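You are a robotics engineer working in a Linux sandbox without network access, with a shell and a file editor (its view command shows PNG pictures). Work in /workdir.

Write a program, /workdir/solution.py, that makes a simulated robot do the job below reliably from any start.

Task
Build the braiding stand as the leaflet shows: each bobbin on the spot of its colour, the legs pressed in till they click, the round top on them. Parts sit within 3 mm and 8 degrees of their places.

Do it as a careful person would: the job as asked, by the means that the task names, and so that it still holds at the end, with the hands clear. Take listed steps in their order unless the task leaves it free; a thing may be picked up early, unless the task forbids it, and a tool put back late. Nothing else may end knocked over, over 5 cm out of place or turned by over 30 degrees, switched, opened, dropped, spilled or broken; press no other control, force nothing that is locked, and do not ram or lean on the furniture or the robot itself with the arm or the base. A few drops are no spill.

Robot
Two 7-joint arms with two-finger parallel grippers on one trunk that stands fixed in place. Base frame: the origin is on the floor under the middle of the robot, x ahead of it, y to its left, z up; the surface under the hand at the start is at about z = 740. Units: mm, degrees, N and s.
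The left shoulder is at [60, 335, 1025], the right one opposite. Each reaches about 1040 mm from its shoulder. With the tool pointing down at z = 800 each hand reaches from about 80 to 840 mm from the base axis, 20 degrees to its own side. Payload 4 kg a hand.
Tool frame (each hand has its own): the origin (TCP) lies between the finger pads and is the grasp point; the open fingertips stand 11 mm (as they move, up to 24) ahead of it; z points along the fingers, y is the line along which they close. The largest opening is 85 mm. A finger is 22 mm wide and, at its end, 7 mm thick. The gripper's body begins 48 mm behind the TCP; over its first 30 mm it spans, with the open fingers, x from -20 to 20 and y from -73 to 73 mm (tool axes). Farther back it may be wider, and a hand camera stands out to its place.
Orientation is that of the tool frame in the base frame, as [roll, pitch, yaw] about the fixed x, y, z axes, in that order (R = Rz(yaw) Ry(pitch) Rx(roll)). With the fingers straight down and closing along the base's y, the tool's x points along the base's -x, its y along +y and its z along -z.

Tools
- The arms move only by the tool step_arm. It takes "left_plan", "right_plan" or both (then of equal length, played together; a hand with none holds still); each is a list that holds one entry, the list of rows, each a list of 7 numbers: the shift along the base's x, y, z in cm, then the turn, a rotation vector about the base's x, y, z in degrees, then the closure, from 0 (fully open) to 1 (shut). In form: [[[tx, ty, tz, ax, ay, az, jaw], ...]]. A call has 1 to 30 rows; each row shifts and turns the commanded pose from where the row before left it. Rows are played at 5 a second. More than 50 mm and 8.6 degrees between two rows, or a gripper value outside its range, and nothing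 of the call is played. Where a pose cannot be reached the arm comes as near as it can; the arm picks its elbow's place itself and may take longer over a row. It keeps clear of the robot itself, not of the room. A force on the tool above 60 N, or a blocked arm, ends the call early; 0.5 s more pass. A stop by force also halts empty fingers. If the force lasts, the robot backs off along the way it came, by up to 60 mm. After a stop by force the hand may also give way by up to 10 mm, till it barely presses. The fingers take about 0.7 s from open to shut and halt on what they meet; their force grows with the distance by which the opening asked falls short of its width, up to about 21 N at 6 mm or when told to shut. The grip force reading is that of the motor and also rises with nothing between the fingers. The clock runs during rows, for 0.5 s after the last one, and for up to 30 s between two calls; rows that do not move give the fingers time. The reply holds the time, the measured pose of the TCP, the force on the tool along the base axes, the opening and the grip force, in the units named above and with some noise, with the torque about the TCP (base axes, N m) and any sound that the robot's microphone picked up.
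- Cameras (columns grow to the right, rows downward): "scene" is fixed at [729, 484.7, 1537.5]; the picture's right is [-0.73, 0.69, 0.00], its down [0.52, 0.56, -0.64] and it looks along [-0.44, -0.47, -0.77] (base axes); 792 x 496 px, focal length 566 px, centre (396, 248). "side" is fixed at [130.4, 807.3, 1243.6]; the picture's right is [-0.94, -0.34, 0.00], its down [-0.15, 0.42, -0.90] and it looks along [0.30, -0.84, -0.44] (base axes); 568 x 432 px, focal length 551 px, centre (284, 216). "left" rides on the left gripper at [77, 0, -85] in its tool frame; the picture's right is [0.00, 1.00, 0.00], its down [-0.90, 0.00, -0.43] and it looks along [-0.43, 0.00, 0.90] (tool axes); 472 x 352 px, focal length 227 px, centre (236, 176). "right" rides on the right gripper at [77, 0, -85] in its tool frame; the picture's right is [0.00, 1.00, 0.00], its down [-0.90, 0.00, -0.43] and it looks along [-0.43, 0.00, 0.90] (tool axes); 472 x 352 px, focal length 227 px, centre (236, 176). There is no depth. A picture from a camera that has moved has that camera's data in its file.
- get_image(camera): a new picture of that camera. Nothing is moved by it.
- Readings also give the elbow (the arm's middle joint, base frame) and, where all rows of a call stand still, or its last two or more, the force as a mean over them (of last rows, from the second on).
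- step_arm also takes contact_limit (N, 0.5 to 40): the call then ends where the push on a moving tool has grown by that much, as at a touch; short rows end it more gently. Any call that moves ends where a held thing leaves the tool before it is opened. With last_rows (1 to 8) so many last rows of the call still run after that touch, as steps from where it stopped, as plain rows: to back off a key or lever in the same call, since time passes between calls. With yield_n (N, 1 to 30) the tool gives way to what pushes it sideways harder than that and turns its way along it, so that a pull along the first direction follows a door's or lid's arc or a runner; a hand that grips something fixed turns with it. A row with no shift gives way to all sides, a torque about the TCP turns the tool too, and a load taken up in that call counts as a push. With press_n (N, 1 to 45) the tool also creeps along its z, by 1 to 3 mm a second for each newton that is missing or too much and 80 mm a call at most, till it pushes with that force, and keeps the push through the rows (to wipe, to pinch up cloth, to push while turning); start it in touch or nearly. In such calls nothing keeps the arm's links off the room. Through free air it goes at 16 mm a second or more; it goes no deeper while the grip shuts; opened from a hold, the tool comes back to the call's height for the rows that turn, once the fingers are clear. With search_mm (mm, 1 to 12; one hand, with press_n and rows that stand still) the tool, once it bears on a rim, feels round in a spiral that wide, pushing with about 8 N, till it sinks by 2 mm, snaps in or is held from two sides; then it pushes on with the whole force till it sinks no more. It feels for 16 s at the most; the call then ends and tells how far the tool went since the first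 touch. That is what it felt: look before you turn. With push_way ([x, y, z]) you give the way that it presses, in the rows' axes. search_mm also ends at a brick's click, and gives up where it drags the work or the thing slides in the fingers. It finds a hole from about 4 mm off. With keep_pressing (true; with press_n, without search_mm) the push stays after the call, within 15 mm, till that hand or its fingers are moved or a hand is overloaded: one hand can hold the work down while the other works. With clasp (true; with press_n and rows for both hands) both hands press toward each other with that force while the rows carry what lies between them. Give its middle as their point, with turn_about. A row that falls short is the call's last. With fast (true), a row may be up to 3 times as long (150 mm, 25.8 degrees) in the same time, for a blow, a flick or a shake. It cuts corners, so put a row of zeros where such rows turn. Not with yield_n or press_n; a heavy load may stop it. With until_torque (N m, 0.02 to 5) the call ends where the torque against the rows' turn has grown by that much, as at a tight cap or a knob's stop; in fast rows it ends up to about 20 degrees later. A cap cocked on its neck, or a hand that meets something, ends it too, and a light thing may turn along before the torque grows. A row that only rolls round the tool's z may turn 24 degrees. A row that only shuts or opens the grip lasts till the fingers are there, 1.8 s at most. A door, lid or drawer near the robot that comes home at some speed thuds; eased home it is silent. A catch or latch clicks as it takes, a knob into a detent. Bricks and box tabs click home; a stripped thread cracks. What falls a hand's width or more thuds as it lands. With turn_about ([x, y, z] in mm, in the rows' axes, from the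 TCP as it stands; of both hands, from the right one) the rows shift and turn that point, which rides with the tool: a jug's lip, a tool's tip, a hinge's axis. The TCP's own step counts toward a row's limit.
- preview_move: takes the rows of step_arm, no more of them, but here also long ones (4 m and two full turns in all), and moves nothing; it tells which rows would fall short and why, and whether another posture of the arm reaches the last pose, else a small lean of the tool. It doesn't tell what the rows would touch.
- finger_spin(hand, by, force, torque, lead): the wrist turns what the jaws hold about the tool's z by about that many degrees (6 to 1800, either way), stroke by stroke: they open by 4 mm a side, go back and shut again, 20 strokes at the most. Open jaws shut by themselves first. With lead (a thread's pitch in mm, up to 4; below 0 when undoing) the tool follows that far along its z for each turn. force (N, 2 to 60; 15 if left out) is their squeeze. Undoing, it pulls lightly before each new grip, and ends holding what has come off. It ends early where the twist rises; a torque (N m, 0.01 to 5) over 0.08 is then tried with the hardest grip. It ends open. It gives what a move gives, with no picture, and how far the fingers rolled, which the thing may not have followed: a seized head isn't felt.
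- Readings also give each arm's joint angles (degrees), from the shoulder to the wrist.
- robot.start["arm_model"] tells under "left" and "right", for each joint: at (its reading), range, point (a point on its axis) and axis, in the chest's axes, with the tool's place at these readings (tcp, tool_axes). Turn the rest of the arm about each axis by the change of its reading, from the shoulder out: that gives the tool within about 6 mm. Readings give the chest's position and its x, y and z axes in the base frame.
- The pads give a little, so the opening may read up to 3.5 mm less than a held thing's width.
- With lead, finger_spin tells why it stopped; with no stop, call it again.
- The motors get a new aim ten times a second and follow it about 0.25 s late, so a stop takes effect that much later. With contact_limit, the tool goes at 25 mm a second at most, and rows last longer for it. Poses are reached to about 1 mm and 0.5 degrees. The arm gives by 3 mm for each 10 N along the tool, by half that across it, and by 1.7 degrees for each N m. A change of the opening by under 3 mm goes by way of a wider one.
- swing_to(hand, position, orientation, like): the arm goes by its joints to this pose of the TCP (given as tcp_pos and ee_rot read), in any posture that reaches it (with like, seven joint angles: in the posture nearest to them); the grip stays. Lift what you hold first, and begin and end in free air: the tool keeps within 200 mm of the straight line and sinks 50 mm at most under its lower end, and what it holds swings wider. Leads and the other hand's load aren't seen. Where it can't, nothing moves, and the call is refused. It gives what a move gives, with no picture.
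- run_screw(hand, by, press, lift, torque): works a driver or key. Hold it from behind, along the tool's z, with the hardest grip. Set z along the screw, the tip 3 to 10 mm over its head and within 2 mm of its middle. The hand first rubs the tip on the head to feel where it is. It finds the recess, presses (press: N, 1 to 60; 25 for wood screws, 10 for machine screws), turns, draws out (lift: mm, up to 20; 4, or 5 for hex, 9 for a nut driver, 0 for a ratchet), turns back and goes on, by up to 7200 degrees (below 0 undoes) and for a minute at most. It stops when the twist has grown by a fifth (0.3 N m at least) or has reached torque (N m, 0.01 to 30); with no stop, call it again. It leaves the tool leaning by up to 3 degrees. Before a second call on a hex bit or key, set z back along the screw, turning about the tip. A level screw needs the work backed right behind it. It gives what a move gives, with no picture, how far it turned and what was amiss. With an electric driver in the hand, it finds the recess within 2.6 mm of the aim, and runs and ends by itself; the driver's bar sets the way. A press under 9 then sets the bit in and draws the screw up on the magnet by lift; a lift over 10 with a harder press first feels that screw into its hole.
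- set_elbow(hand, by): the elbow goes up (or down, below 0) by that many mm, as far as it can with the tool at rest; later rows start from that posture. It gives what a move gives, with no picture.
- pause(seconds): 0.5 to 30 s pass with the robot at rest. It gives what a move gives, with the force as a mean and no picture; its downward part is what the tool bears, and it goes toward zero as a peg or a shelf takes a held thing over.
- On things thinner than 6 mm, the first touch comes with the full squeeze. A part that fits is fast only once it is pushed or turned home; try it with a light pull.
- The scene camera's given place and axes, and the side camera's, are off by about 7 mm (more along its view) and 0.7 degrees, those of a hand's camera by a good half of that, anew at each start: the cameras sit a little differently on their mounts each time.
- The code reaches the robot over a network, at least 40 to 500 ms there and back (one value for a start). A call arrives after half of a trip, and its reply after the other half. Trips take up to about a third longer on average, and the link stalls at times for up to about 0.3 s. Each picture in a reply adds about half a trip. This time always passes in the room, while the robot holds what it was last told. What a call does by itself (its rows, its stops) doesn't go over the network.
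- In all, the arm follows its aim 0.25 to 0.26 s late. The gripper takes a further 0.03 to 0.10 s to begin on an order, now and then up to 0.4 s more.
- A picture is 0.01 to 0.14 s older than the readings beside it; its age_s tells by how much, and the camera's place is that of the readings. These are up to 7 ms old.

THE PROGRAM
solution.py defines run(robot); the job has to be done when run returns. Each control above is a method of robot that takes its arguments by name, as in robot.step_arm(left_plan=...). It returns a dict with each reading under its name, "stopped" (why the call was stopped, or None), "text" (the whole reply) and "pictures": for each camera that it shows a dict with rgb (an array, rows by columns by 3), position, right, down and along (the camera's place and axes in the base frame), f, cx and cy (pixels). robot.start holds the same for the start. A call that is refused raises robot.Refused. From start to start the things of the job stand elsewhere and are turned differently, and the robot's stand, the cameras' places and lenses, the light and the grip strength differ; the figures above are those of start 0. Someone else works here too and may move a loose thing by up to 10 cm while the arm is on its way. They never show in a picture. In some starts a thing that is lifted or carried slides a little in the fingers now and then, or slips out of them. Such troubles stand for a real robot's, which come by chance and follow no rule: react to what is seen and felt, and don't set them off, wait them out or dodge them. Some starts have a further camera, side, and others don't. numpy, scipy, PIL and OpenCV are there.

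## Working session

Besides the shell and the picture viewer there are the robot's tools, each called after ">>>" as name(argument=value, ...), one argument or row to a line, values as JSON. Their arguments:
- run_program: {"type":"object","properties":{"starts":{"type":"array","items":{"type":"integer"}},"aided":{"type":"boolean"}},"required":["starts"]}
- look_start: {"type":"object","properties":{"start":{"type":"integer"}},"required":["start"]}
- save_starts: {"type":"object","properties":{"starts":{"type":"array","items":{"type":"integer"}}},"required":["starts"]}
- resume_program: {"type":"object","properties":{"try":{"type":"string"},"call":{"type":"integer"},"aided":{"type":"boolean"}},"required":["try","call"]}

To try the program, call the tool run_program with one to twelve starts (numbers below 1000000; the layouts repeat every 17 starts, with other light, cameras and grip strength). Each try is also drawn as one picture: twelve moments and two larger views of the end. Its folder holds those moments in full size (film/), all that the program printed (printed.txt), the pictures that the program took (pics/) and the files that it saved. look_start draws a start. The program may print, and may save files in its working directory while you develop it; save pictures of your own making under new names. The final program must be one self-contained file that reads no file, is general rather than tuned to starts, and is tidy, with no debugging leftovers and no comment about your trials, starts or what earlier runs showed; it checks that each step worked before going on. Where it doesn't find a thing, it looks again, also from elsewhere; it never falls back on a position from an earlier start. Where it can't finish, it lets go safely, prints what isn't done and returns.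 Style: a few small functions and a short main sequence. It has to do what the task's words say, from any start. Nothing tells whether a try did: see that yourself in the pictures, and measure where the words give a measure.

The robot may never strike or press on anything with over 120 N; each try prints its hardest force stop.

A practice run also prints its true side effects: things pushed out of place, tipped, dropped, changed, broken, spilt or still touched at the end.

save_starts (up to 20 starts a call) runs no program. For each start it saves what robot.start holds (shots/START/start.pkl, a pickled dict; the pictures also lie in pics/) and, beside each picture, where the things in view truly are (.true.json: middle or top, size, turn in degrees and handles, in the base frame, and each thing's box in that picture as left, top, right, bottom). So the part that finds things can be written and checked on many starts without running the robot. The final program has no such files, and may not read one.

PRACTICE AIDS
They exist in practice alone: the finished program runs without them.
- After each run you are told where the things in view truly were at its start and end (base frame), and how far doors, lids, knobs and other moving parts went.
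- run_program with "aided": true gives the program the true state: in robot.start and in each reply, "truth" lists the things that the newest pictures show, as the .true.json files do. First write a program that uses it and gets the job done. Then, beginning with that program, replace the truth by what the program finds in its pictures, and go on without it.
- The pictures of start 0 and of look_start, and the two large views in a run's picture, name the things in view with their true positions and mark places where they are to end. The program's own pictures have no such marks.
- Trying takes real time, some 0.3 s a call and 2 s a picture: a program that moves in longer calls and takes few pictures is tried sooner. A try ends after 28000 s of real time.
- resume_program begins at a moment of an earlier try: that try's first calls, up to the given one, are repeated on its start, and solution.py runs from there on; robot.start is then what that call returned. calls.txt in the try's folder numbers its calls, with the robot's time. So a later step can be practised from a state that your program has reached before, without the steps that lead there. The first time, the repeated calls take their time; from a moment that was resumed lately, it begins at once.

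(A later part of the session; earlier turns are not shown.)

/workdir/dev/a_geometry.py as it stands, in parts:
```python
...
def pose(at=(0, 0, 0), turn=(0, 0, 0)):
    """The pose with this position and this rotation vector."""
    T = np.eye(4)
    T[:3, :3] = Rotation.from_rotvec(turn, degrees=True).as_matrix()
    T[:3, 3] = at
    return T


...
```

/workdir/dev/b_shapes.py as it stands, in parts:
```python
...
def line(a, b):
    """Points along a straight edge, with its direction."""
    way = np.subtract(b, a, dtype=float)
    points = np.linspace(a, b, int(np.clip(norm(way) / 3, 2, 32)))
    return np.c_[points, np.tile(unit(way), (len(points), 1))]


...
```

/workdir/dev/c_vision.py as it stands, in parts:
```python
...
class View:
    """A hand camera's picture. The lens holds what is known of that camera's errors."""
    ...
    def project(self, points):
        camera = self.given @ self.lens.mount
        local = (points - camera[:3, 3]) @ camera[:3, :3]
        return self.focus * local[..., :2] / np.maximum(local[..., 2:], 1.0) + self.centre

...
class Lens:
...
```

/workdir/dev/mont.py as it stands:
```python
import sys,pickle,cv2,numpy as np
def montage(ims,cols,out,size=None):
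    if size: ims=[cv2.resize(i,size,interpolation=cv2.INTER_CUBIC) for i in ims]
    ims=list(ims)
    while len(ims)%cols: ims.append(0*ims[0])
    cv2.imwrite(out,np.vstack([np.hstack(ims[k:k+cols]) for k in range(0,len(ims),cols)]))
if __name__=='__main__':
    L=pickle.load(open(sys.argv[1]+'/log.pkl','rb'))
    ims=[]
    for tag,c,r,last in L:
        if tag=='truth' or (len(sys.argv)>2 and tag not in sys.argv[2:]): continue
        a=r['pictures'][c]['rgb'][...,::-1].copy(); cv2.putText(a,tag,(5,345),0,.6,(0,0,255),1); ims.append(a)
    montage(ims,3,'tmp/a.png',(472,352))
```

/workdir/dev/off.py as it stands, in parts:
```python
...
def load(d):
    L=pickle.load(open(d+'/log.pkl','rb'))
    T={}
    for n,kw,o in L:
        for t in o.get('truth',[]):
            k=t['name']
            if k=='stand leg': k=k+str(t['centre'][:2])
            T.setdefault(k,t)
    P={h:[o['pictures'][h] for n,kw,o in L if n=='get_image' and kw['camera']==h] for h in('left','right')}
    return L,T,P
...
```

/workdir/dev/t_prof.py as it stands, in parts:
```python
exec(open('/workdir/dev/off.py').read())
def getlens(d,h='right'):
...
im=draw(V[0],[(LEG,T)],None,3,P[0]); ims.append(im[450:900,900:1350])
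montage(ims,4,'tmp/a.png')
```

```bash
cd /workdir && sed -e "s/; the commanded pose.*got//; s/the force on the tool changed by as much as was asked/TOUCH/g; s/\['stops so far[^]]*\]//; s/M \[[^]]*\]//; s/'size.*'yaw'/yaw/" runs/007_start0/printed.txt | cut -c1-230 | grep -n "" | grep -v "move right.*None \[\]" | sed -n '2,88p' | awk '{ $1=$1; print }' | sed -e 's/err \[\([^]]*\)\] \[[^]]*\]/e[\1]/; s/None \[\]//; s/move left//'
```

```text
3: [256.3 -52.9 829.5] e[-0.7 -0.9 -0.5] t 8.2 F [0.2, -0.4, -0.3] w 59.1 0.1 
4: [257.4 -54.1 830.8] e[ 0.4 -2.1 0.8] t 9.6 F [-0.5, 0.5, 0.2] w 59.1 0.0 
5: [257.1 -51.6 829.8] e[ 0.1 0.4 -0.2] t 10.9 F [-0.2, -0.1, -0.4] w 59.1 0.0 
6: [257.1 -51.7 829.9] e[ 0.1 0.3 -0.1] t 12.2 F [-0.3, 0.0, 0.2] w 59.1 0.1 
7: [256.2 -52.6 784.7] e[-0.8 -0.6 -0.3] t 14.9 F [-0.5, -0.3, -0.3] w 59.1 0.0 
8: [256.5 -52.3 785.2] e[-0.5 -0.3 0.2] t 16.6 F [-0.3, 1.0, 0.3] w 27.8 20.8 
9: [257.1 -52.3 866.6] e[ 0.1 -0.3 1.6] t 18.8 F [0.0, -0.2, -1.0] w 27.8 20.5 
10: [411.1 58.5 931.6] e[ 1.1 -1.5 1.6] t 21.0 F [0.1, -0.3, -1.7] w 27.8 21.0 
13: [408.9 4.6 812. ] e[-1.1 -0.4 0. ] t 28.9 F [-0.2, 0.2, -1.3] w 27.8 20.6 
14: [409.8 5.7 812. ] e[-0.2 0.7 0. ] t 30.2 F [0.5, -0.1, -1.1] w 27.8 20.5 
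15: [410.4 4.9 811.3] e[ 0.4 -0.1 -0.7] t 31.5 F [-0.3, 1.1, -1.1] w 27.8 20.6 
16: [409.5 5.5 812.7] e[-0.5 0.5 0.7] t 32.9 F [-0.1, -0.2, -1.7] w 27.8 20.5 
17: [409.7 4.7 797.4] e[-0.3 -0.3 5.4] t 35.6 F [0.0, 0.4, -1.2] w 27.8 20.6 stopped in row 5 (left hand): TOUCH"]
18:pause left [409.8 4.7 797.2] e[ 0.1 0. -0.2] t 37.0 F [0.5, -0.1, -0.3] w 27.8 20.6 
19: [409.8 4.7 797.3] e[ 0.1 0. -0.1] t 38.6 F [0.3, 0.2, 0.0] w 47.3 0.0 
20: [408.6 6.9 877.5] e[-1.1 2.2 0.1] t 40.1 F [0.5, -0.7, -0.5] w 47.3 0.0 
21: {'name': 'brass counterweight', 'centre': [411.0, 5.0, 788.0], yaw: -9.0, 'tilt': 0, 'foot_top_z': [764.0, 812.0]}
22: [285.3 161.5 901.6] e[-0.7 -0.5 1.6] t 43.1 F [-1.4, 0.0, -0.1] w 67.9 0.0 
23: [287.2 163. 798.9] e[ 1.2 1. -1.1] t 44.8 F [-0.1, -0.9, -0.5] w 67.9 0.1 
24: [286.7 162.3 800.3] e[0.7 0.3 0.3] t 46.2 F [0.6, -0.3, 0.1] w 67.9 0.0 
25: [285.2 162.2 800.1] e[-0.8 0.2 0.1] t 47.6 F [0.3, 0.3, 0.1] w 67.9 0.0 
26: [285.6 161.9 799.6] e[-0.4 -0.1 -0.4] t 48.9 F [-0.9, -0.3, 0.6] w 67.9 0.0 
27: [285.6 162. 799.8] e[-0.4 0. -0.2] t 51.2 F [0.1, -0.2, 0.1] w 35.7 20.9 
28: [286.1 161.8 879. ] e[ 0.1 -0.2 -1. ] t 52.7 F [0.0, 0.4, -1.0] w 35.7 21.2 
29: [411. 60.7 929.9] e[ 1. 0.7 -0.1] t 54.8 F [-0.5, -0.5, -0.9] w 35.7 20.6 
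31:move right [407.8 -15.3 786.3] e[-2.2 -7.9 42.8] t 59.1 F [1.9, -0.5, 1.9] w 85.2 0.4 stopped in row 3 (right hand): the force on the tool passed its limit at 72 N (the readings are from after the stop); the comm
32:move right [ 406.9 -135.4 844.7] e[-0.9 -0.1 -1.6] t 61.7 F [-0.4, 0.2, 0.1] w 85.2 0.1 None
33: [287.5 162.4 900.9] e[1.5 0.4 0.9] t 63.6 F [-0.5, 1.0, -0.4] w 35.7 20.5 None
34: [289. 163.4 801.6] e[3. 1.4 0.6] t 65.2 F [-0.7, 0.4, 0.6] w 35.7 20.7 None
35: [288.9 163.6 801.6] e[2.9 1.6 0.6] t 67.0 F [-0.3, 0.4, -1.2] w 68.3 0.1 None
36: [288.3 162.8 777.9] e[ 2.3 0.8 -0.1] t 68.6 F [-0.3, 0.3, -0.5] w 68.3 0.0 None
37: [288.2 162.8 778.2] e[2.2 0.8 0.2] t 70.3 F [-0.1, -0.4, -0.2] w 35.5 20.9 None
38: [287.7 163.1 865.6] e[ 1.7 1.1 -2.4] t 72.6 F [-0.2, 0.1, -0.1] w 35.5 20.8 None
39:move right [ 398.1 -330.4 1001. ] e[-1.9 -0.4 1. ] t 75.2 F [0.3, 1.0, 0.2] w 85.2 0.0 None
40: [409.9 -65.3 869.8] e[-0.1 -0.3 -0.2] t 77.9 F [0.0, 0.6, 0.5] w 35.5 21.4 None
41: [411.4 -64.6 825.1] e[ 1.4 0.4 -0.9] t 79.5 F [0.0, 0.8, -1.2] w 35.5 20.1 None
42: [410. -64.8 826. ] e[0. 0.2 0. ] t 80.8 F [0.4, 1.0, -0.8] w 35.5 20.5 None
43: [409.8 -64.7 819.9] e[-0.2 0.3 28.9] t 83.2 F [0.0, 0.2, 1.3] w 35.5 21.0 stopped in row 4 (left hand): TOUCH"]
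44:pause left [409.9 -64.7 819.9] e[0.1 0. 0. ] t 84.6 F [-0.1, -0.1, 0.3] w 35.5 20.9 None
45: [409.9 -64.8 819.9] e[ 0.1 -0.1 0. ] t 86.2 F [0.9, 0.2, -0.3] w 55.4 0.0 None
46: [409. -63.8 901.3] e[-0.8 0.9 1.4] t 87.7 F [-0.3, 0.3, 0.7] w 55.4 0.2 None
47: {'name': 'blue silk bobbin', 'centre': [427.0, -122.0, 771.0], yaw: 122.0, 'tilt': 180, 'foot_top_z': [752.0, 790.0]}
48: {'name': 'braiding stand base', 'centre': [409.0, 13.0, 773.0], yaw: -89.0, 'tilt': 0, 'foot_top_z': [752.0, 794.0]}
49: [ 409.9 -65.2 1012.2] e[ 0.1 -0.5 2.2] t 90.9 F [-0.4, -0.4, 0.1] w 55.4 0.1 None
50: [ 410.7 207.1 1002.7] e[0.7 2.1 2.7] t 93.5 F [0.4, 1.0, 0.3] w 38.6 0.1 None
51: [409.5 202.7 922.3] e[-0.5 -2.3 -2.7] t 95.2 F [-0.1, 0.5, -0.7] w 38.6 0.0 None
52: [410.5 205. 926.1] e[0.5 0. 1.1] t 96.5 F [-0.5, 0.0, 0.6] w 38.6 0.1 None
53: [409.7 204.4 924.7] e[-0.3 -0.6 -0.3] t 97.9 F [-0.5, 0.2, 1.0] w 38.6 0.0 None
54: [409.6 206.1 925. ] e[-0.4 1.1 0. ] t 99.2 F [0.4, 0.3, 0.3] w 38.6 0.1 None
55: [409.6 206. 925.1] e[-0.4 1. 0.1] t 101.0 F [0.2, 0.7, -0.3] w 17.5 21.1 None
56: [ 409. 205.4 1005.6] e[-1. 0.4 0.6] t 103.2 F [0.2, 0.2, -0.6] w 17.5 21.5 None
57: [ 408.6 79. 1039.1] e[-1.4 -1. -0.9] t 105.1 F [0.4, -0.6, -0.1] w 17.5 20.8 None
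58:move right [406.9 16.9 788. ] e[-3.1 4.3 9.5] t 108.9 F [-2.0, 5.6, 17.0] w 85.2 0.0 None
59:move right [ 409.7 -106.4 840.8] e[-0.3 1. 2.3] t 111.3 F [-0.2, -0.5, -0.8] w 85.2 0.1 None
60:move right [ 397. -327.1 1002.1] e[-3. 2.9 2.1] t 114.0 F [-0.4, -0.3, -0.4] w 85.2 0.1 None
61: [367.9 -36.6 999. ] e[-0.1 0.4 -1. ] t 115.7 F [0.1, 0.7, 0.2] w 17.5 20.5 None
62: [366.1 -36.1 944.7] e[-1.9 0.9 0.7] t 117.2 F [-0.2, 0.5, 0.4] w 17.5 20.7 None
63: [368.4 -36.9 943.6] e[ 0.4 0.1 -0.4] t 118.6 F [-0.2, 0.3, -0.3] w 17.5 20.7 None
64: [368.8 -37.1 944.1] e[ 0.8 -0.1 0.1] t 120.0 F [-0.5, -0.4, -0.3] w 17.5 20.5 None
65: [368.7 -37.4 944.2] e[ 0.7 -0.4 0.2] t 121.3 F [0.7, 0.2, -0.8] w 17.5 20.7 None
66: [368.4 -37.3 938.8] e[ 0.4 -0.3 18.8] t 123.9 F [0.4, -0.6, -0.3] w 17.5 20.7 stopped in row 5 (left hand): TOUCH"]
67:pause left [368.4 -37.3 938.8] e[0. 0. 0.] t 125.3 F [0.0, 0.1, 0.3] w 17.5 21.5 None
68: [368.6 -37.8 939. ] e[ 0.2 -0.5 8.2] t 127.9 F [0.3, -1.0, 0.8] w 17.5 20.6 stopped in row 8 (left hand): TOUCH"]
69:pause left [367.8 -37.4 939. ] e[-0.8 0.4 0. ] t 129.4 F [-0.5, 0.1, 0.4] w 17.5 21.1 None
70: [368.3 -37.5 944.6] e[-0.3 0.3 -0.4] t 131.5 F [0.0, 0.0, -0.1] w 17.5 20.6 None
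71:pause left [368.3 -37.5 944.4] e[-0.3 0.3 -0.6] t 133.0 F [0.7, 0.5, -1.5] w 17.5 20.7 None
72: [368.3 -37.4 944.4] e[-0.3 0.4 -0.6] t 134.5 F [0.1, 0.3, 0.5] w 38.8 0.1 None
73: [ 366.8 -37.8 1010.7] e[-1.8 0. 0.7] t 135.8 F [0.7, 0.5, -0.2] w 38.8 0.1 None
74: [ 478. 205.6 1001.4] e[-2. 0.6 1.4] t 138.5 F [0.1, -0.3, -0.7] w 38.8 0.0 None
75: [480.3 205.2 925.3] e[0.3 0.2 0.3] t 140.3 F [0.1, 0.3, -0.4] w 38.8 0.0 None
76: [480. 205.1 924.2] e[ 0. 0.1 -0.8] t 141.7 F [-0.5, 0.3, 0.0] w 38.8 0.1 None
77: [481. 205.9 925.4] e[1. 0.9 0.4] t 143.0 F [-0.2, 0.5, 0.1] w 38.8 0.1 None
78: [480. 204.8 925.2] e[ 0. -0.2 0.2] t 144.3 F [-0.9, 0.2, 0.9] w 38.8 0.0 None
79: [480.1 204.9 925.3] e[ 0.1 -0.1 0.3] t 146.1 F [-0.2, 0.6, 0.0] w 17.7 20.9 None
80: [ 479.2 203.8 1002.5] e[-0.8 -1.2 -2.5] t 148.2 F [0.8, -0.3, -0.7] w 17.7 21.2 None
81: [453.8 -38.7 996.9] e[ 1.8 -1.7 -3.1] t 150.6 F [0.9, 0.0, -0.1] w 17.7 20.4 None
82: [451.8 -36.5 944. ] e[-0.9 0.5 0. ] t 152.1 F [0.4, -0.6, -0.6] w 17.7 21.3 None
83: [452.6 -37.7 944.1] e[-0.1 -0.7 0.1] t 153.5 F [0.4, 0.0, -0.4] w 17.7 21.1 None
84: [451.9 -36.9 944.5] e[-0.8 0.1 0.5] t 154.8 F [-0.1, 0.2, -0.4] w 17.7 21.2 None
85: [452.8 -36. 943.9] e[ 0.1 1. -0.1] t 156.2 F [0.8, -0.5, 0.0] w 17.7 20.6 None
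86: [453. -36.8 939.3] e[ 0.3 0.2 19.3] t 159.0 F [0.2, 0.4, 0.4] w 17.7 20.6 stopped in row 6 (left hand): TOUCH"]
87:pause left [452.2 -36.3 939.6] e[-0.8 0.5 0.3] t 160.4 F [0.6, 0.5, -0.1] w 17.7 20.7 None
88: [453. -36.6 945.4] e[0. 0.2 0.1] t 162.6 F [-0.2, 0.4, -0.7] w 17.7 20.9 None
89:pause left [453. -36.4 945.3] e[0. 0.4 0. ] t 164.0 F [-0.8, -0.2, 0.0] w 17.7 20.9 None
90: [453. -36.4 945.3] e[0. 0.4 0. ] t 165.6 F [0.4, 0.1, -0.1] w 39.0 0.1 None
91: [ 453.7 -36.1 1011.6] e[0.7 0.7 1.6] t 166.9 F [0.1, -0.6, 0.9] w 39.0 0.1 None
92: [ 410.9 265.3 1001.3] e[0.9 0.3 1.3] t 169.7 F [0.5, 1.0, -0.3] w 39.0 0.0 None
```

```bash
cd /workdir && cat > dev/t_prof2.py <<'E'
exec(open('/workdir/dev/off.py').read())
th=pickle.load(open('runs/003_start0/th.pkl','rb')); lens=Lens(pose(th[:3],th[3:6]))
L=pickle.load(open('runs/007_start0/log.pkl','rb'))
ims=[]
for tag,dz in (('wside',-33),('bside',-48),('bunder',-48),('lside',-167)):
    t,c,r,l=[e for e in L if e[0]==tag][0]
    p=r['pictures'][c]; v=View(p,lens); o=np.array(l['left_tcp_pos'])+[1,1.5,dz]
    s=8; a,z=np.meshgrid(np.arange(-25,25,1/s),np.arange(55,-10,-1/s))
    u=v.project(o+a[...,None]*[1,0,0]+z[...,None]*UP).astype(np.float32)
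    im=cv2.remap(p['rgb'][...,::-1].copy(),u,None,cv2.INTER_CUBIC); im=(255*(im/255.)**.75).astype(np.uint8)
    for k in range(-10,56,5): cv2.line(im,(0,(55-k)*s),(30 if k%10==0 else 15,(55-k)*s),(0,0,255)); cv2.putText(im,str(k),(30,(55-k)*s+4),0,.4,(0,0,255))
    for k in range(-25,26,5): cv2.line(im,((k+25)*s,0),((k+25)*s,20),(0,0,255))
    ims.append(im); print(v.eye-o)
for tag in ('whand','whover','bhand','bhover'):
    t,c,r,l=[e for e in L if e[0]==tag][0]
    ims.append(cv2.resize(r['pictures'][c]['rgb'][110:292,166:306,::-1],(400,520),interpolation=cv2.INTER_CUBIC))
montage(ims,4,'tmp/a.png')
E
python3 dev/t_prof2.py
```

```text
[  -0.06 -133.7    -2.08]
[  -2.26 -137.3    22.22]
[  -1.5  -128.69   11.08]
[  -1.98 -105.37   26.69]
```

View /workdir/tmp/a.png

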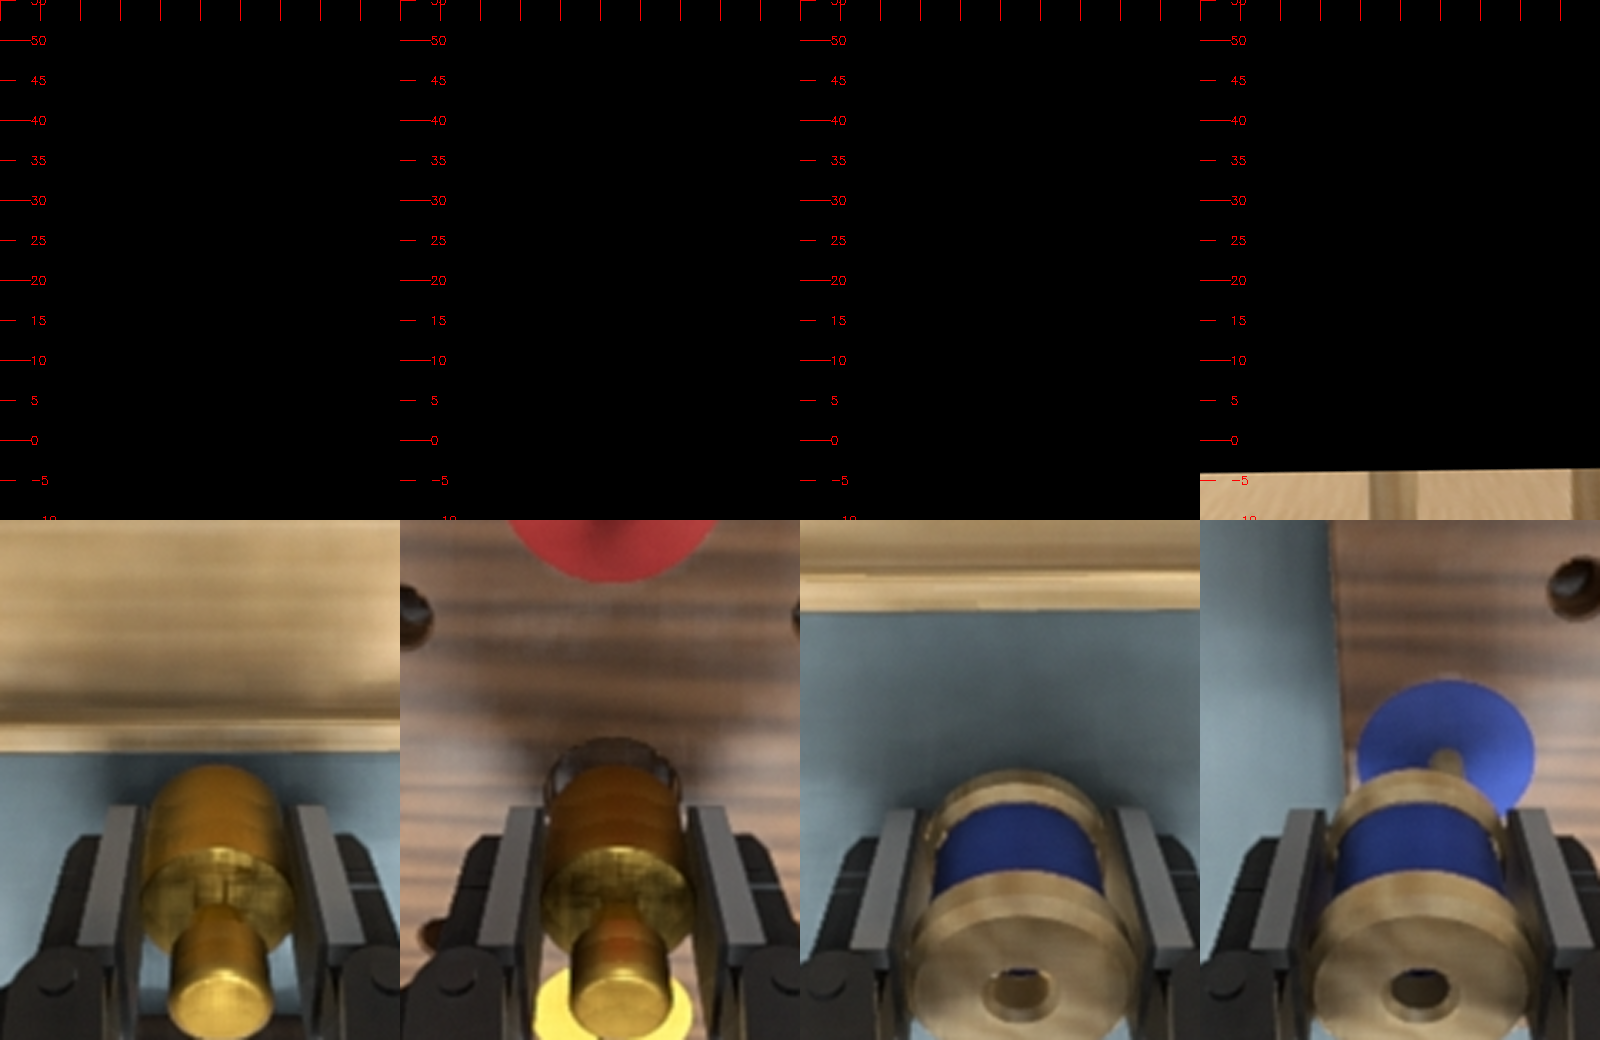

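```bash
cd /workdir && ls . dev runs && cat dev/a_geometry.py dev/b_shapes.py dev/c_vision.py
```

```text
.:
dev
pics
runs
shots
solution.py
start0
tmp

dev:
a_geometry.py
b_shapes.py
c_vision.py
collect.py
colstat.py
fit0.py
fit1.py
hook.py
mont.py
off.py
t_cal.py
t_prof.py
t_prof2.py
xlib.py

runs:
002_start2
003_start0
004_start0
005_start14
006_start1
006_start10
006_start11
006_start12
006_start14
006_start15
006_start16
006_start2
006_start3
006_start5
006_start8
006_start9
007_start0
"""Builds the braiding stand: counterweight, four bobbins, four legs, round top.

Units are mm, degrees and N. Poses are 4 x 4 matrices in the base frame. Things are found by
fitting their shapes to the pictures of the hand cameras, which are calibrated on the stand's base.
"""
from dataclasses import dataclass, field
from functools import cached_property
from itertools import product

import cv2
import numpy as np
from numpy.linalg import inv, norm
from scipy.optimize import least_squares
from scipy.spatial.transform import Rotation

UP = np.array([0.0, 0.0, 1.0])
TABLE_Z = 740.0


class Trouble(Exception):
    """A step could not be done."""


# ---------------------------------------------------------------- geometry

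def unit(v):
    return v / np.maximum(norm(v, axis=-1, keepdims=True), 1e-9)


def pose(at=(0, 0, 0), turn=(0, 0, 0)):
    """The pose with this position and this rotation vector."""
    T = np.eye(4)
    T[:3, :3] = Rotation.from_rotvec(turn, degrees=True).as_matrix()
    T[:3, 3] = at
    return T


def apply(T, points):
    return np.asarray(points) @ T[:3, :3].T + T[:3, 3]


def moved(T, shift=(0, 0, 0), turn=(0, 0, 0), about=(0, 0, 0)):
    """T shifted, and turned about one of its own points; both in the base's axes."""
    pivot = apply(T, about)
    return pose(pivot + shift, turn) @ pose(-pivot) @ T


def difference(A, B):
    """The shift and the rotation vector that lead from A to B."""
    turn = Rotation.from_matrix(B[:3, :3] @ A[:3, :3].T).as_rotvec(degrees=True)
    return B[:3, 3] - A[:3, 3], turn


def pointing(axis, at=(0, 0, 0)):
    """A pose with its z along the axis and its y level."""
    heading = np.degrees(np.arctan2(axis[1], axis[0]))
    return pose(at, UP * heading) @ pose(turn=(0, angle(axis, UP), 0))


def angle(a, b):
    return np.degrees(np.arccos(np.clip(unit(np.asarray(a)) @ unit(np.asarray(b)), -1, 1)))


def circle(radius, count, height=0.0):
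    a = np.linspace(0, 2 * np.pi, count, endpoint=False)
    return np.c_[radius * np.cos(a), radius * np.sin(a), np.full(count, height)]


def grid(*axes):
    return np.stack(np.meshgrid(*axes, indexing="ij"), -1).reshape(-1, len(axes)).astype(float)


def lattice(low, high, step):
    """Points that fill a box, its corners included."""
    return grid(*[np.linspace(a, b, int(np.ceil((b - a) / step)) + 1) for a, b in zip(low, high)])


DOWN = pose(turn=(0, 180, 0))


# ---------------------------------------------------------------- shapes

@dataclass(eq=False)
class Shape:
    """What a thing looks like, in its own frame: origin in the middle of its foot, z up."""
    size: tuple                                 # of the box round it
    profile: list = None                        # (height, radius) of a turned thing
    rings: list = field(default_factory=list)   # round edges: (x, y, height, radius)
    lines: list = field(default_factory=list)   # straight edges: (from, to)
    paint: list = field(default_factory=list)   # (colour, points on the surface)

    @cached_property
    def middle(self):
        return UP * self.size[2] / 2

    @cached_property
    def hull(self):
        if self.profile:
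            return np.vstack([circle(radius, 16, height) for height, radius in self.profile])
        x, y, z = self.size
        return grid([-x / 2, x / 2], [-y / 2, y / 2], [0, z])

    @cached_property
    def fixed_edges(self):
        pieces = [line(a, b) for a, b in self.lines]
        for *centre, radius in self.rings:
            spokes = circle(1, int(np.clip(2 * radius, 14, 72)))
            pieces.append(np.c_[centre + radius * spokes, np.cross(UP, spokes)])
        return pieces

    def outline(self, eye):
        """Points on the edges that are seen from the eye, and the edges' directions there."""
        pieces = list(self.fixed_edges)
        corners = self.profile or []
        for (low, radius), (high, upper_radius) in zip(corners, corners[1:]):
            if radius == upper_radius and high - low > 4 and norm(eye[:2]) > 1.2 * radius:
                aside = np.arccos(radius / norm(eye[:2]))
                for a in np.arctan2(eye[1], eye[0]) + np.array([-aside, aside]):
                    x, y = radius * np.cos(a), radius * np.sin(a)
                    pieces.append(line((x, y, low + 1), (x, y, high - 1)))
        edges = np.vstack(pieces)
        edges = edges[self.shows(edges[:, :3], eye)]
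        return edges[:, :3], edges[:, 3:]

    def shows(self, points, eye):
        """Which of the points the thing doesn't hide itself."""
        if not self.profile:
            return np.ones(len(points), bool)
        ray = points[:, None] + unit(eye - points)[:, None] * np.geomspace(1.5, 60, 18)[:, None]
        radius = np.interp(ray[..., 2], *np.transpose(self.profile), left=0, right=0)
        return (np.hypot(ray[..., 0], ray[..., 1]) > radius - 0.1).all(1)


def line(a, b):
    """Points along a straight edge, with its direction."""
    way = np.subtract(b, a, dtype=float)
    points = np.linspace(a, b, int(np.clip(norm(way) / 3, 2, 32)))
    return np.c_[points, np.tile(unit(way), (len(points), 1))]


def skin(radius, *heights):
    return np.vstack([circle(radius, 16, height) for height in heights])


def rims(*rings):
    return [(0, 0, height, radius) for height, radius in rings]


def bobbin_shape(colour):
    return Shape((36, 36, 38),
                 [(0, 17), (1, 18), (6, 18), (7, 17), (7.01, 15.5), (30.99, 15.5), (31, 17), (32, 18),
                  (37, 18), (38, 17)],
                 rims((0.3, 17.6), (7, 15.8), (31, 17.6), (37.7, 17.6), (0, 5), (38, 5)),
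                 paint=[(colour, skin(15.5, 9, 14, 19, 24, 29)),
                        ("wood", np.vstack([skin(18, 3.5, 34.5), skin(12, 0, 38)]))])


WEIGHT = Shape((28, 28, 48),
               [(0, 13), (1, 14), (26, 14), (32, 5), (36, 5), (37, 8), (47, 8), (48, 7)],
               rims((0.4, 13.7), (26, 14), (47.6, 7.7)),
               paint=[("yellow", np.vstack([skin(14, 3, 10, 17, 24), skin(8, 42)]))])
LEG = Shape((18, 18, 204),
            [(0, 6), (14, 6), (14.01, 9), (192, 9), (192.01, 4), (200, 4), (204, 2)],
            rims((14, 9), (192, 9)))

BASE_TOP = 20
SPOTS = {"red": (-70, 0), "green": (0, 70), "yellow": (70, 0), "blue": (0, -70)}
HOLES = list(product((-42, 42), repeat=2))
BASE = Shape((190, 190, BASE_TOP),
             rings=[(*at, BASE_TOP, 21.5) for at in SPOTS.values()]
             + [(*at, BASE_TOP, 6.8) for at in HOLES] + rims((BASE_TOP, 15.3)),
             paint=[(colour, circle(14, 8, BASE_TOP) + (*at, 0)) for colour, at in SPOTS.items()])
TOP = Shape((150, 150, 18), [(0, 75), (18, 75)],
            rims((0, 75), (18, 74.5), (18, 22.8)) + [(*at, 18, 3) for at in HOLES],
            paint=[("wood", np.vstack([circle(35, 16, 18), circle(68, 24, 18)]))])


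# ---------------------------------------------------------------- pictures

class View:
    """A hand camera's picture. The lens holds what is known of that camera's errors."""

    def __init__(self, picture, lens):
        self.image = cv2.GaussianBlur(picture["rgb"].astype(np.float32), (0, 0), 0.7)
        self.hidden = np.zeros(self.image.shape[:2], np.uint8)
        self.focus, self.centre = picture["f"], np.array([picture["cx"], picture["cy"]]) - 0.5
        axes = Rotation.from_matrix(np.transpose([picture[k] for k in ("right", "down", "along")]))
        self.given = pose(picture["position"], axes.as_rotvec(degrees=True))
        self.lens = lens

    @property
    def eye(self):
        return apply(self.given, self.lens.mount[:3, 3])

    def project(self, points):
        camera = self.given @ self.lens.mount
        local = (points - camera[:3, 3]) @ camera[:3, :3]
        return self.focus * local[..., :2] / np.maximum(local[..., 2:], 1.0) + self.centre

    def hide(self, points):
        """Leaves out what lies behind the hull of these points."""
        hull = cv2.convexHull(np.clip(self.project(points), -3000, 3000).round().astype(np.int32))
        cv2.fillConvexPoly(self.hidden, hull, 1)
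        cv2.polylines(self.hidden, [hull], True, 1, 3)

    def pixels(self, points):
        """Rows and columns of the points, and which of them are in sight."""
        u, v = np.moveaxis(self.project(points).round().astype(int), -1, 0)
        rows, columns = self.hidden.shape
        inside = (u > 2) & (u < columns - 3) & (v > 2) & (v < rows - 3)
        at = v * inside, u * inside
        return at, inside & (self.hidden[at] == 0)

    def across(self, points, directions):
        """Unit vectors in the picture that are square to these edges."""
        along = unit(self.project(points + 0.1 * directions) - self.project(points))
        return along[:, ::-1] * (1, -1)


@dataclass
class Lens:
    mount: np.ndarray = field(default_factory=pose)
    balance: np.ndarray = field(default_factory=lambda: np.ones(3, np.float32))


def match_edges(view, shape, T, reach):
    """For the shape's edge points: the point, the picture's edge within reach (px), its normal."""
    points, directions = shape.outline(apply(inv(T), view.eye))
    seen = view.pixels(apply(T, points))[1]
    points, directions = points[seen], directions[seen]
    if not len(points):
        return points, np.zeros((0, 2)), np.zeros((0, 2))
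    start = view.project(apply(T, points))
    normal = view.across(apply(T, points), directions @ T[:3, :3].T)
    steps = np.arange(-reach - 1.25, reach + 1.3, 0.5)
    strips = (start[:, None] + steps[:, None] * normal[:, None]).astype(np.float32)
    colours = cv2.remap(view.image, strips, None, cv2.INTER_CUBIC, borderMode=cv2.BORDER_REPLICATE)
    contrast = norm(colours[:, 3:] - colours[:, :-3], axis=2)
    before, here, after = contrast[:, :-2], contrast[:, 1:-1], contrast[:, 2:]
    offsets = steps[1:-4] + 0.75
    merit = here * (here >= np.maximum(np.maximum(before, after), 7)) * np.exp(-(offsets / reach) ** 2)
    best = np.arange(len(points)), merit.argmax(1)
    fine = 0.25 * (before - after)[best] / np.minimum((before + after - 2 * here)[best], -1e-3)
    found = merit[best] > 0
    return points[found], (start + (offsets[best[1]] + fine)[:, None] * normal)[found], normal[found]


def misses(views, matches, T):
    """How far (px) the shape's edges at pose T are from the edges matched to them."""
    return np.concatenate([((view.project(apply(T, points)) - edge) * normal).sum(1)
                           for view, (points, edge, normal) in zip(views, matches)])


def solve(residuals, count, scale):
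    """Robust least squares for parameters that are each expected to lie within about 1."""
    x = np.zeros(count)
    for _ in range(6):
        r = residuals(x)
        J = np.transpose([residuals(x + step) - r for step in 1e-3 * np.eye(count)]) / 1e-3
        weighted = J.T / (1 + (r / scale) ** 2) / (1.5 + scale) ** 2
        x -= np.linalg.solve(weighted @ J + np.eye(count), weighted @ r + x)
    return x


def fit(shape, T, views, spread, axes=np.eye(3), reaches=(4, 2.5, 1.5)):
    """The pose near T that suits the pictures best.

    spread tells how far it may shift (mm) along and turn (degrees) about each of the axes.
    """
    def varied(x):
        step = x * spread
        return moved(T, axes @ step[:3], axes @ step[3:], shape.middle)

    best = T
    for reach in reaches:
        matches = [match_edges(view, shape, best, reach) for view in views]
        best = varied(solve(lambda x: misses(views, matches, varied(x)), 6, reach / 3))
    return best


def calibrate(lens, views, bases):
    """Sets the lens's mount so that all views show one base; gives that base and the miss (px)."""
    first, before = bases[0], lens.mount

    def varied(x):
        step = x * (4, 4, 4, 0.5, 0.5, 0.5, 8, 8, 8, 0.3, 0.3, 2)
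        lens.mount = pose(step[:3], step[3:6])
        return moved(first, step[6:9], step[9:])

    for reach in (2.5, 2, 1.5):
        matches = [match_edges(view, BASE, base, reach) for view, base in zip(views, bases)]
        bases = [varied(solve(lambda x: misses(views, matches, varied(x)), 12, reach / 3))] * len(views)
    return bases[0]
```

```bash
cd /workdir && cat dev/off.py dev/mont.py dev/hook.py dev/collect.py dev/t_cal.py dev/xlib.py
```

```text
import pickle,glob,sys,time
src=''.join(open(f).read() for f in sorted(glob.glob('/workdir/dev/[a-h]_*.py')))
exec(compile(src,'sol','exec'))
np.set_printoptions(suppress=True,linewidth=200,precision=2)
sys.path.insert(0,'/workdir/dev')
from mont import montage
def load(d):
    L=pickle.load(open(d+'/log.pkl','rb'))
    T={}
    for n,kw,o in L:
        for t in o.get('truth',[]):
            k=t['name']
            if k=='stand leg': k=k+str(t['centre'][:2])
            T.setdefault(k,t)
    P={h:[o['pictures'][h] for n,kw,o in L if n=='get_image' and kw['camera']==h] for h in('left','right')}
    return L,T,P
def draw(view,items,crop=None,s=3,raw=None):
    im=np.clip(view.image[...,::-1],0,255).astype(np.uint8)
    if raw is not None: im=raw['rgb'][...,::-1].copy()
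    o=np.zeros(2)
    if crop:
        sh,T=items[0]; c=view.project(apply(T,sh.middle)); o=c.round()-crop
        im=cv2.warpAffine(im,np.array([[1,0,-o[0]],[0,1,-o[1]]],float),(2*crop,2*crop))
    im=cv2.resize(im,None,fx=s,fy=s,interpolation=cv2.INTER_CUBIC)
    for sh,T in items:
        p,_=sh.outline(apply(inv(T),view.eye))
        for u in (view.project(apply(T,p))-o+.5)*s-.5:
            if abs(u).max()<5000: cv2.circle(im,tuple(int(round(v)) for v in u),1 if s>3 else 0,(255,0,255),-1)
    return im
import sys,pickle,cv2,numpy as np
def montage(ims,cols,out,size=None):
    if size: ims=[cv2.resize(i,size,interpolation=cv2.INTER_CUBIC) for i in ims]
    ims=list(ims)
    while len(ims)%cols: ims.append(0*ims[0])
    cv2.imwrite(out,np.vstack([np.hstack(ims[k:k+cols]) for k in range(0,len(ims),cols)]))
if __name__=='__main__':
    L=pickle.load(open(sys.argv[1]+'/log.pkl','rb'))
    ims=[]
    for tag,c,r,last in L:
        if tag=='truth' or (len(sys.argv)>2 and tag not in sys.argv[2:]): continue
        a=r['pictures'][c]['rgb'][...,::-1].copy(); cv2.putText(a,tag,(5,345),0,.6,(0,0,255),1); ims.append(a)
    montage(ims,3,'tmp/a.png',(472,352))


# ---- development hook: records every call
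import pickle as _pickle, traceback as _tb
class _Spy:
    def __init__(s, robot):
        s._r, s.start, s.Refused = robot, robot.start, robot.Refused
        s.log = [('start', {}, robot.start)]
    def __getattr__(s, name):
        def call(**kw):
            out = getattr(s._r, name)(**kw)
            s.log.append((name, kw, out))
            return out
        return call
_run = run
def run(robot):
    spy = _Spy(robot)
    try:
        _run(spy)
    finally:
        _pickle.dump(spy.log, open('log.pkl', 'wb'))
import numpy as np
from scipy.spatial.transform import Rotation as Rot
DOWN=np.diag([-1.,1,-1])
def turn(v): return Rot.from_rotvec(v,degrees=True).as_matrix()
def tool(yaw,lean=(0,0)): return turn([*lean,0])@turn([0,0,yaw])@DOWN
def run(robot):
    T={t['name']:t for t in robot.start['truth']}
    b=np.array(T['braiding stand base']['centre']); b[2]=772
    st={'last':robot.start}
    yaws={'left':0,'right':0}
    def go(h,p,yaw,lean=(0,0)):
        l=st['last']; p0=np.array(l[h+'_tcp_pos']); R0=Rot.from_euler('xyz',l[h+'_ee_rot'],degrees=True).as_matrix()
        R=tool(yaw,lean); rv=Rot.from_matrix(R@R0.T).as_rotvec(degrees=True)
        n=int(max(1,np.ceil(np.linalg.norm(p-p0)/45),np.ceil(np.linalg.norm(rv)/8)))
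        rows=[[*((p-p0)/n/10),*(rv/n),0.]]*n+[[0.]*7]
        st['last']=l=robot.step_arm(**{h+'_plan':[[[float(v) for v in r] for r in rows]]})
        if 'reach' in l['text']: print(h,p.round(),yaw,lean,[t for t in l['text'].split('\n') if 'reach' in t])
    def look(h,target,dist,yaw,lean=(0,0)):
        R=tool(yaw,lean); p=target-dist*R@np.array([-.2,0,.98])-R@np.array([77,0,-85.])
        go(h,p,yaw,lean); robot.get_image(camera=h)
    S={h:sd*np.sign(robot.start[h+'_joint angles'][6]) for h,sd in (('left',1),('right',-1))}
    go('left',np.array([330,500,1100.]),S['left']*45 if S['left']>0 else 0)
    for h,sd in (('right',-1),('left',1)):
        s=S[h]
        y0=0 if s==sd else s*50
        for dist,yaw,lean in [(330,0,(0,0)),(380,60,(0,-20)),(330,130,(0,0)),(380,90,(-sd*25,0)),(420,0,(-sd*15,-15))]:
            look(h,b,dist,y0+s*yaw,lean)
        for dist,yaw in [(200,0),(200,90)]:
            look(h,b,dist,y0+s*yaw)
        go(h,np.array([*st['last'][h+'_tcp_pos'][:2],1040.]),y0+s*40)
        for dx,dy in [(-100,150),(70,150),(70,380),(-100,380)]:
            p=b+[dx,sd*dy,0]; az=np.degrees(np.arctan2(p[1]-sd*335,p[0]-60))
            look(h,p,380,az+s*30)
        go(h,np.array([330,sd*500,1100.]),sd*30+s*30)
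exec(open('/workdir/dev/off.py').read())
cal={}
for d in sorted(glob.glob('runs/006_*')):
    L,T,P=load(d)
    b=pose([*T['braiding stand base']['centre'][:2],752])
    for h in P:
        out=[]
        for sel in (slice(0,5),slice(0,7)):
            lens=Lens(); V=[View(p,lens) for p in P[h][sel]]
            t=time.time()
            bs=[fit(BASE,b,[v],(8,8,4,.1,.1,1),reaches=(6,4,2)) for v in V]
            B=calibrate(lens,V,bs)
            m=[np.median(abs(misses([v],[match_edges(v,BASE,B,1.5)],B))) for v in V]
            out.append((lens.mount,B))
        print(d[9:],h[0],'base',np.r_[difference(b,out[0][1])],'mount',np.r_[difference(pose(),out[0][0])],'dm',np.r_[difference(out[0][0],out[1][0])][:3],max(m).round(2))
        cal[d,h]=out[1]
pickle.dump(cal,open('tmp/cal.pkl','wb'))
import numpy as np, time, pickle
from scipy.spatial.transform import Rotation as Rot
DOWN=np.diag([-1.,1,-1])
def Rz(d): return Rot.from_euler('z',d,degrees=True).as_matrix()
def Ry(d): return Rot.from_euler('y',d,degrees=True).as_matrix()
def Rx(d): return Rot.from_euler('x',d,degrees=True).as_matrix()
class X:
    def __init__(s,robot):
        s.r=robot; s.last=robot.start; s.jaw={'left':0.,'right':0.}; s.log=[]
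        s.cmd={h:s.pose(h) for h in s.jaw}
    def pose(s,h):
        return np.array(s.last[h+'_tcp_pos'],float),Rot.from_euler('xyz',s.last[h+'_ee_rot'],degrees=True).as_matrix()
    def rep(s,h,what):
        p,R=s.cmd[h]; q,Q=s.pose(h)
        print(what,h,q.round(1),'err',(q-p).round(1),np.degrees(Rot.from_matrix(Q@R.T).as_rotvec()).round(1),'t',s.last['time_s'],'F',s.last[h+'_wrist_force'],'M',s.last[h+'_moment'],'w',s.last[h+'_gripper_width'],s.last[h+'_finger_force'],s.last['stopped'],s.extra())
    def extra(s):
        return [l for l in s.last['text'].split('\n') if not l.startswith(('left_','right_','chest','time_s')) and 'joints allow' not in l]
    def move(s,h,p=None,R=None,jaw=None,step=35,hold=0,d=None,**kw):
        p0,R0=s.cmd[h]
        p=p0 if p is None else np.array(p,float); R=R0 if R is None else R
        if d is not None: p=p+d
        if jaw is not None: s.jaw[h]=jaw
        rv=np.degrees(Rot.from_matrix(R@R0.T).as_rotvec())
        n=int(max(1,np.ceil(np.linalg.norm(p-p0)/step),np.ceil(np.linalg.norm(rv)/8)))
        rows=[[*((p-p0)/n/10),*(rv/n),s.jaw[h]]]*n+[[0]*6+[s.jaw[h]]]*hold
        rows=[[float(v) for v in r] for r in rows]
        for i in range(0,len(rows),30):
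            s.last=s.r.step_arm(**{h+'_plan':[rows[i:i+30]]},**kw)
        s.cmd[h]=(p,R)
        s.rep(h,'move')
        if s.last['stopped'] or 'press_n' in kw: s.cmd[h]=s.pose(h)
        return s.last
    def pause(s,h,t=1):
        s.last=s.r.pause(seconds=t); s.rep(h,'pause')
    def pic(s,c,tag=''):
        r=s.r.get_image(camera=c)
        s.log.append((tag,c,r,s.last)); return r
    def truth(s,c,name):
        r=s.pic(c,'truth')
        for t in r['truth']:
            if name in t['name']: print('   ',{k:v for k,v in t.items() if k!='box'})
    def save(s):
        pickle.dump(s.log,open('log.pkl','wb'))
```

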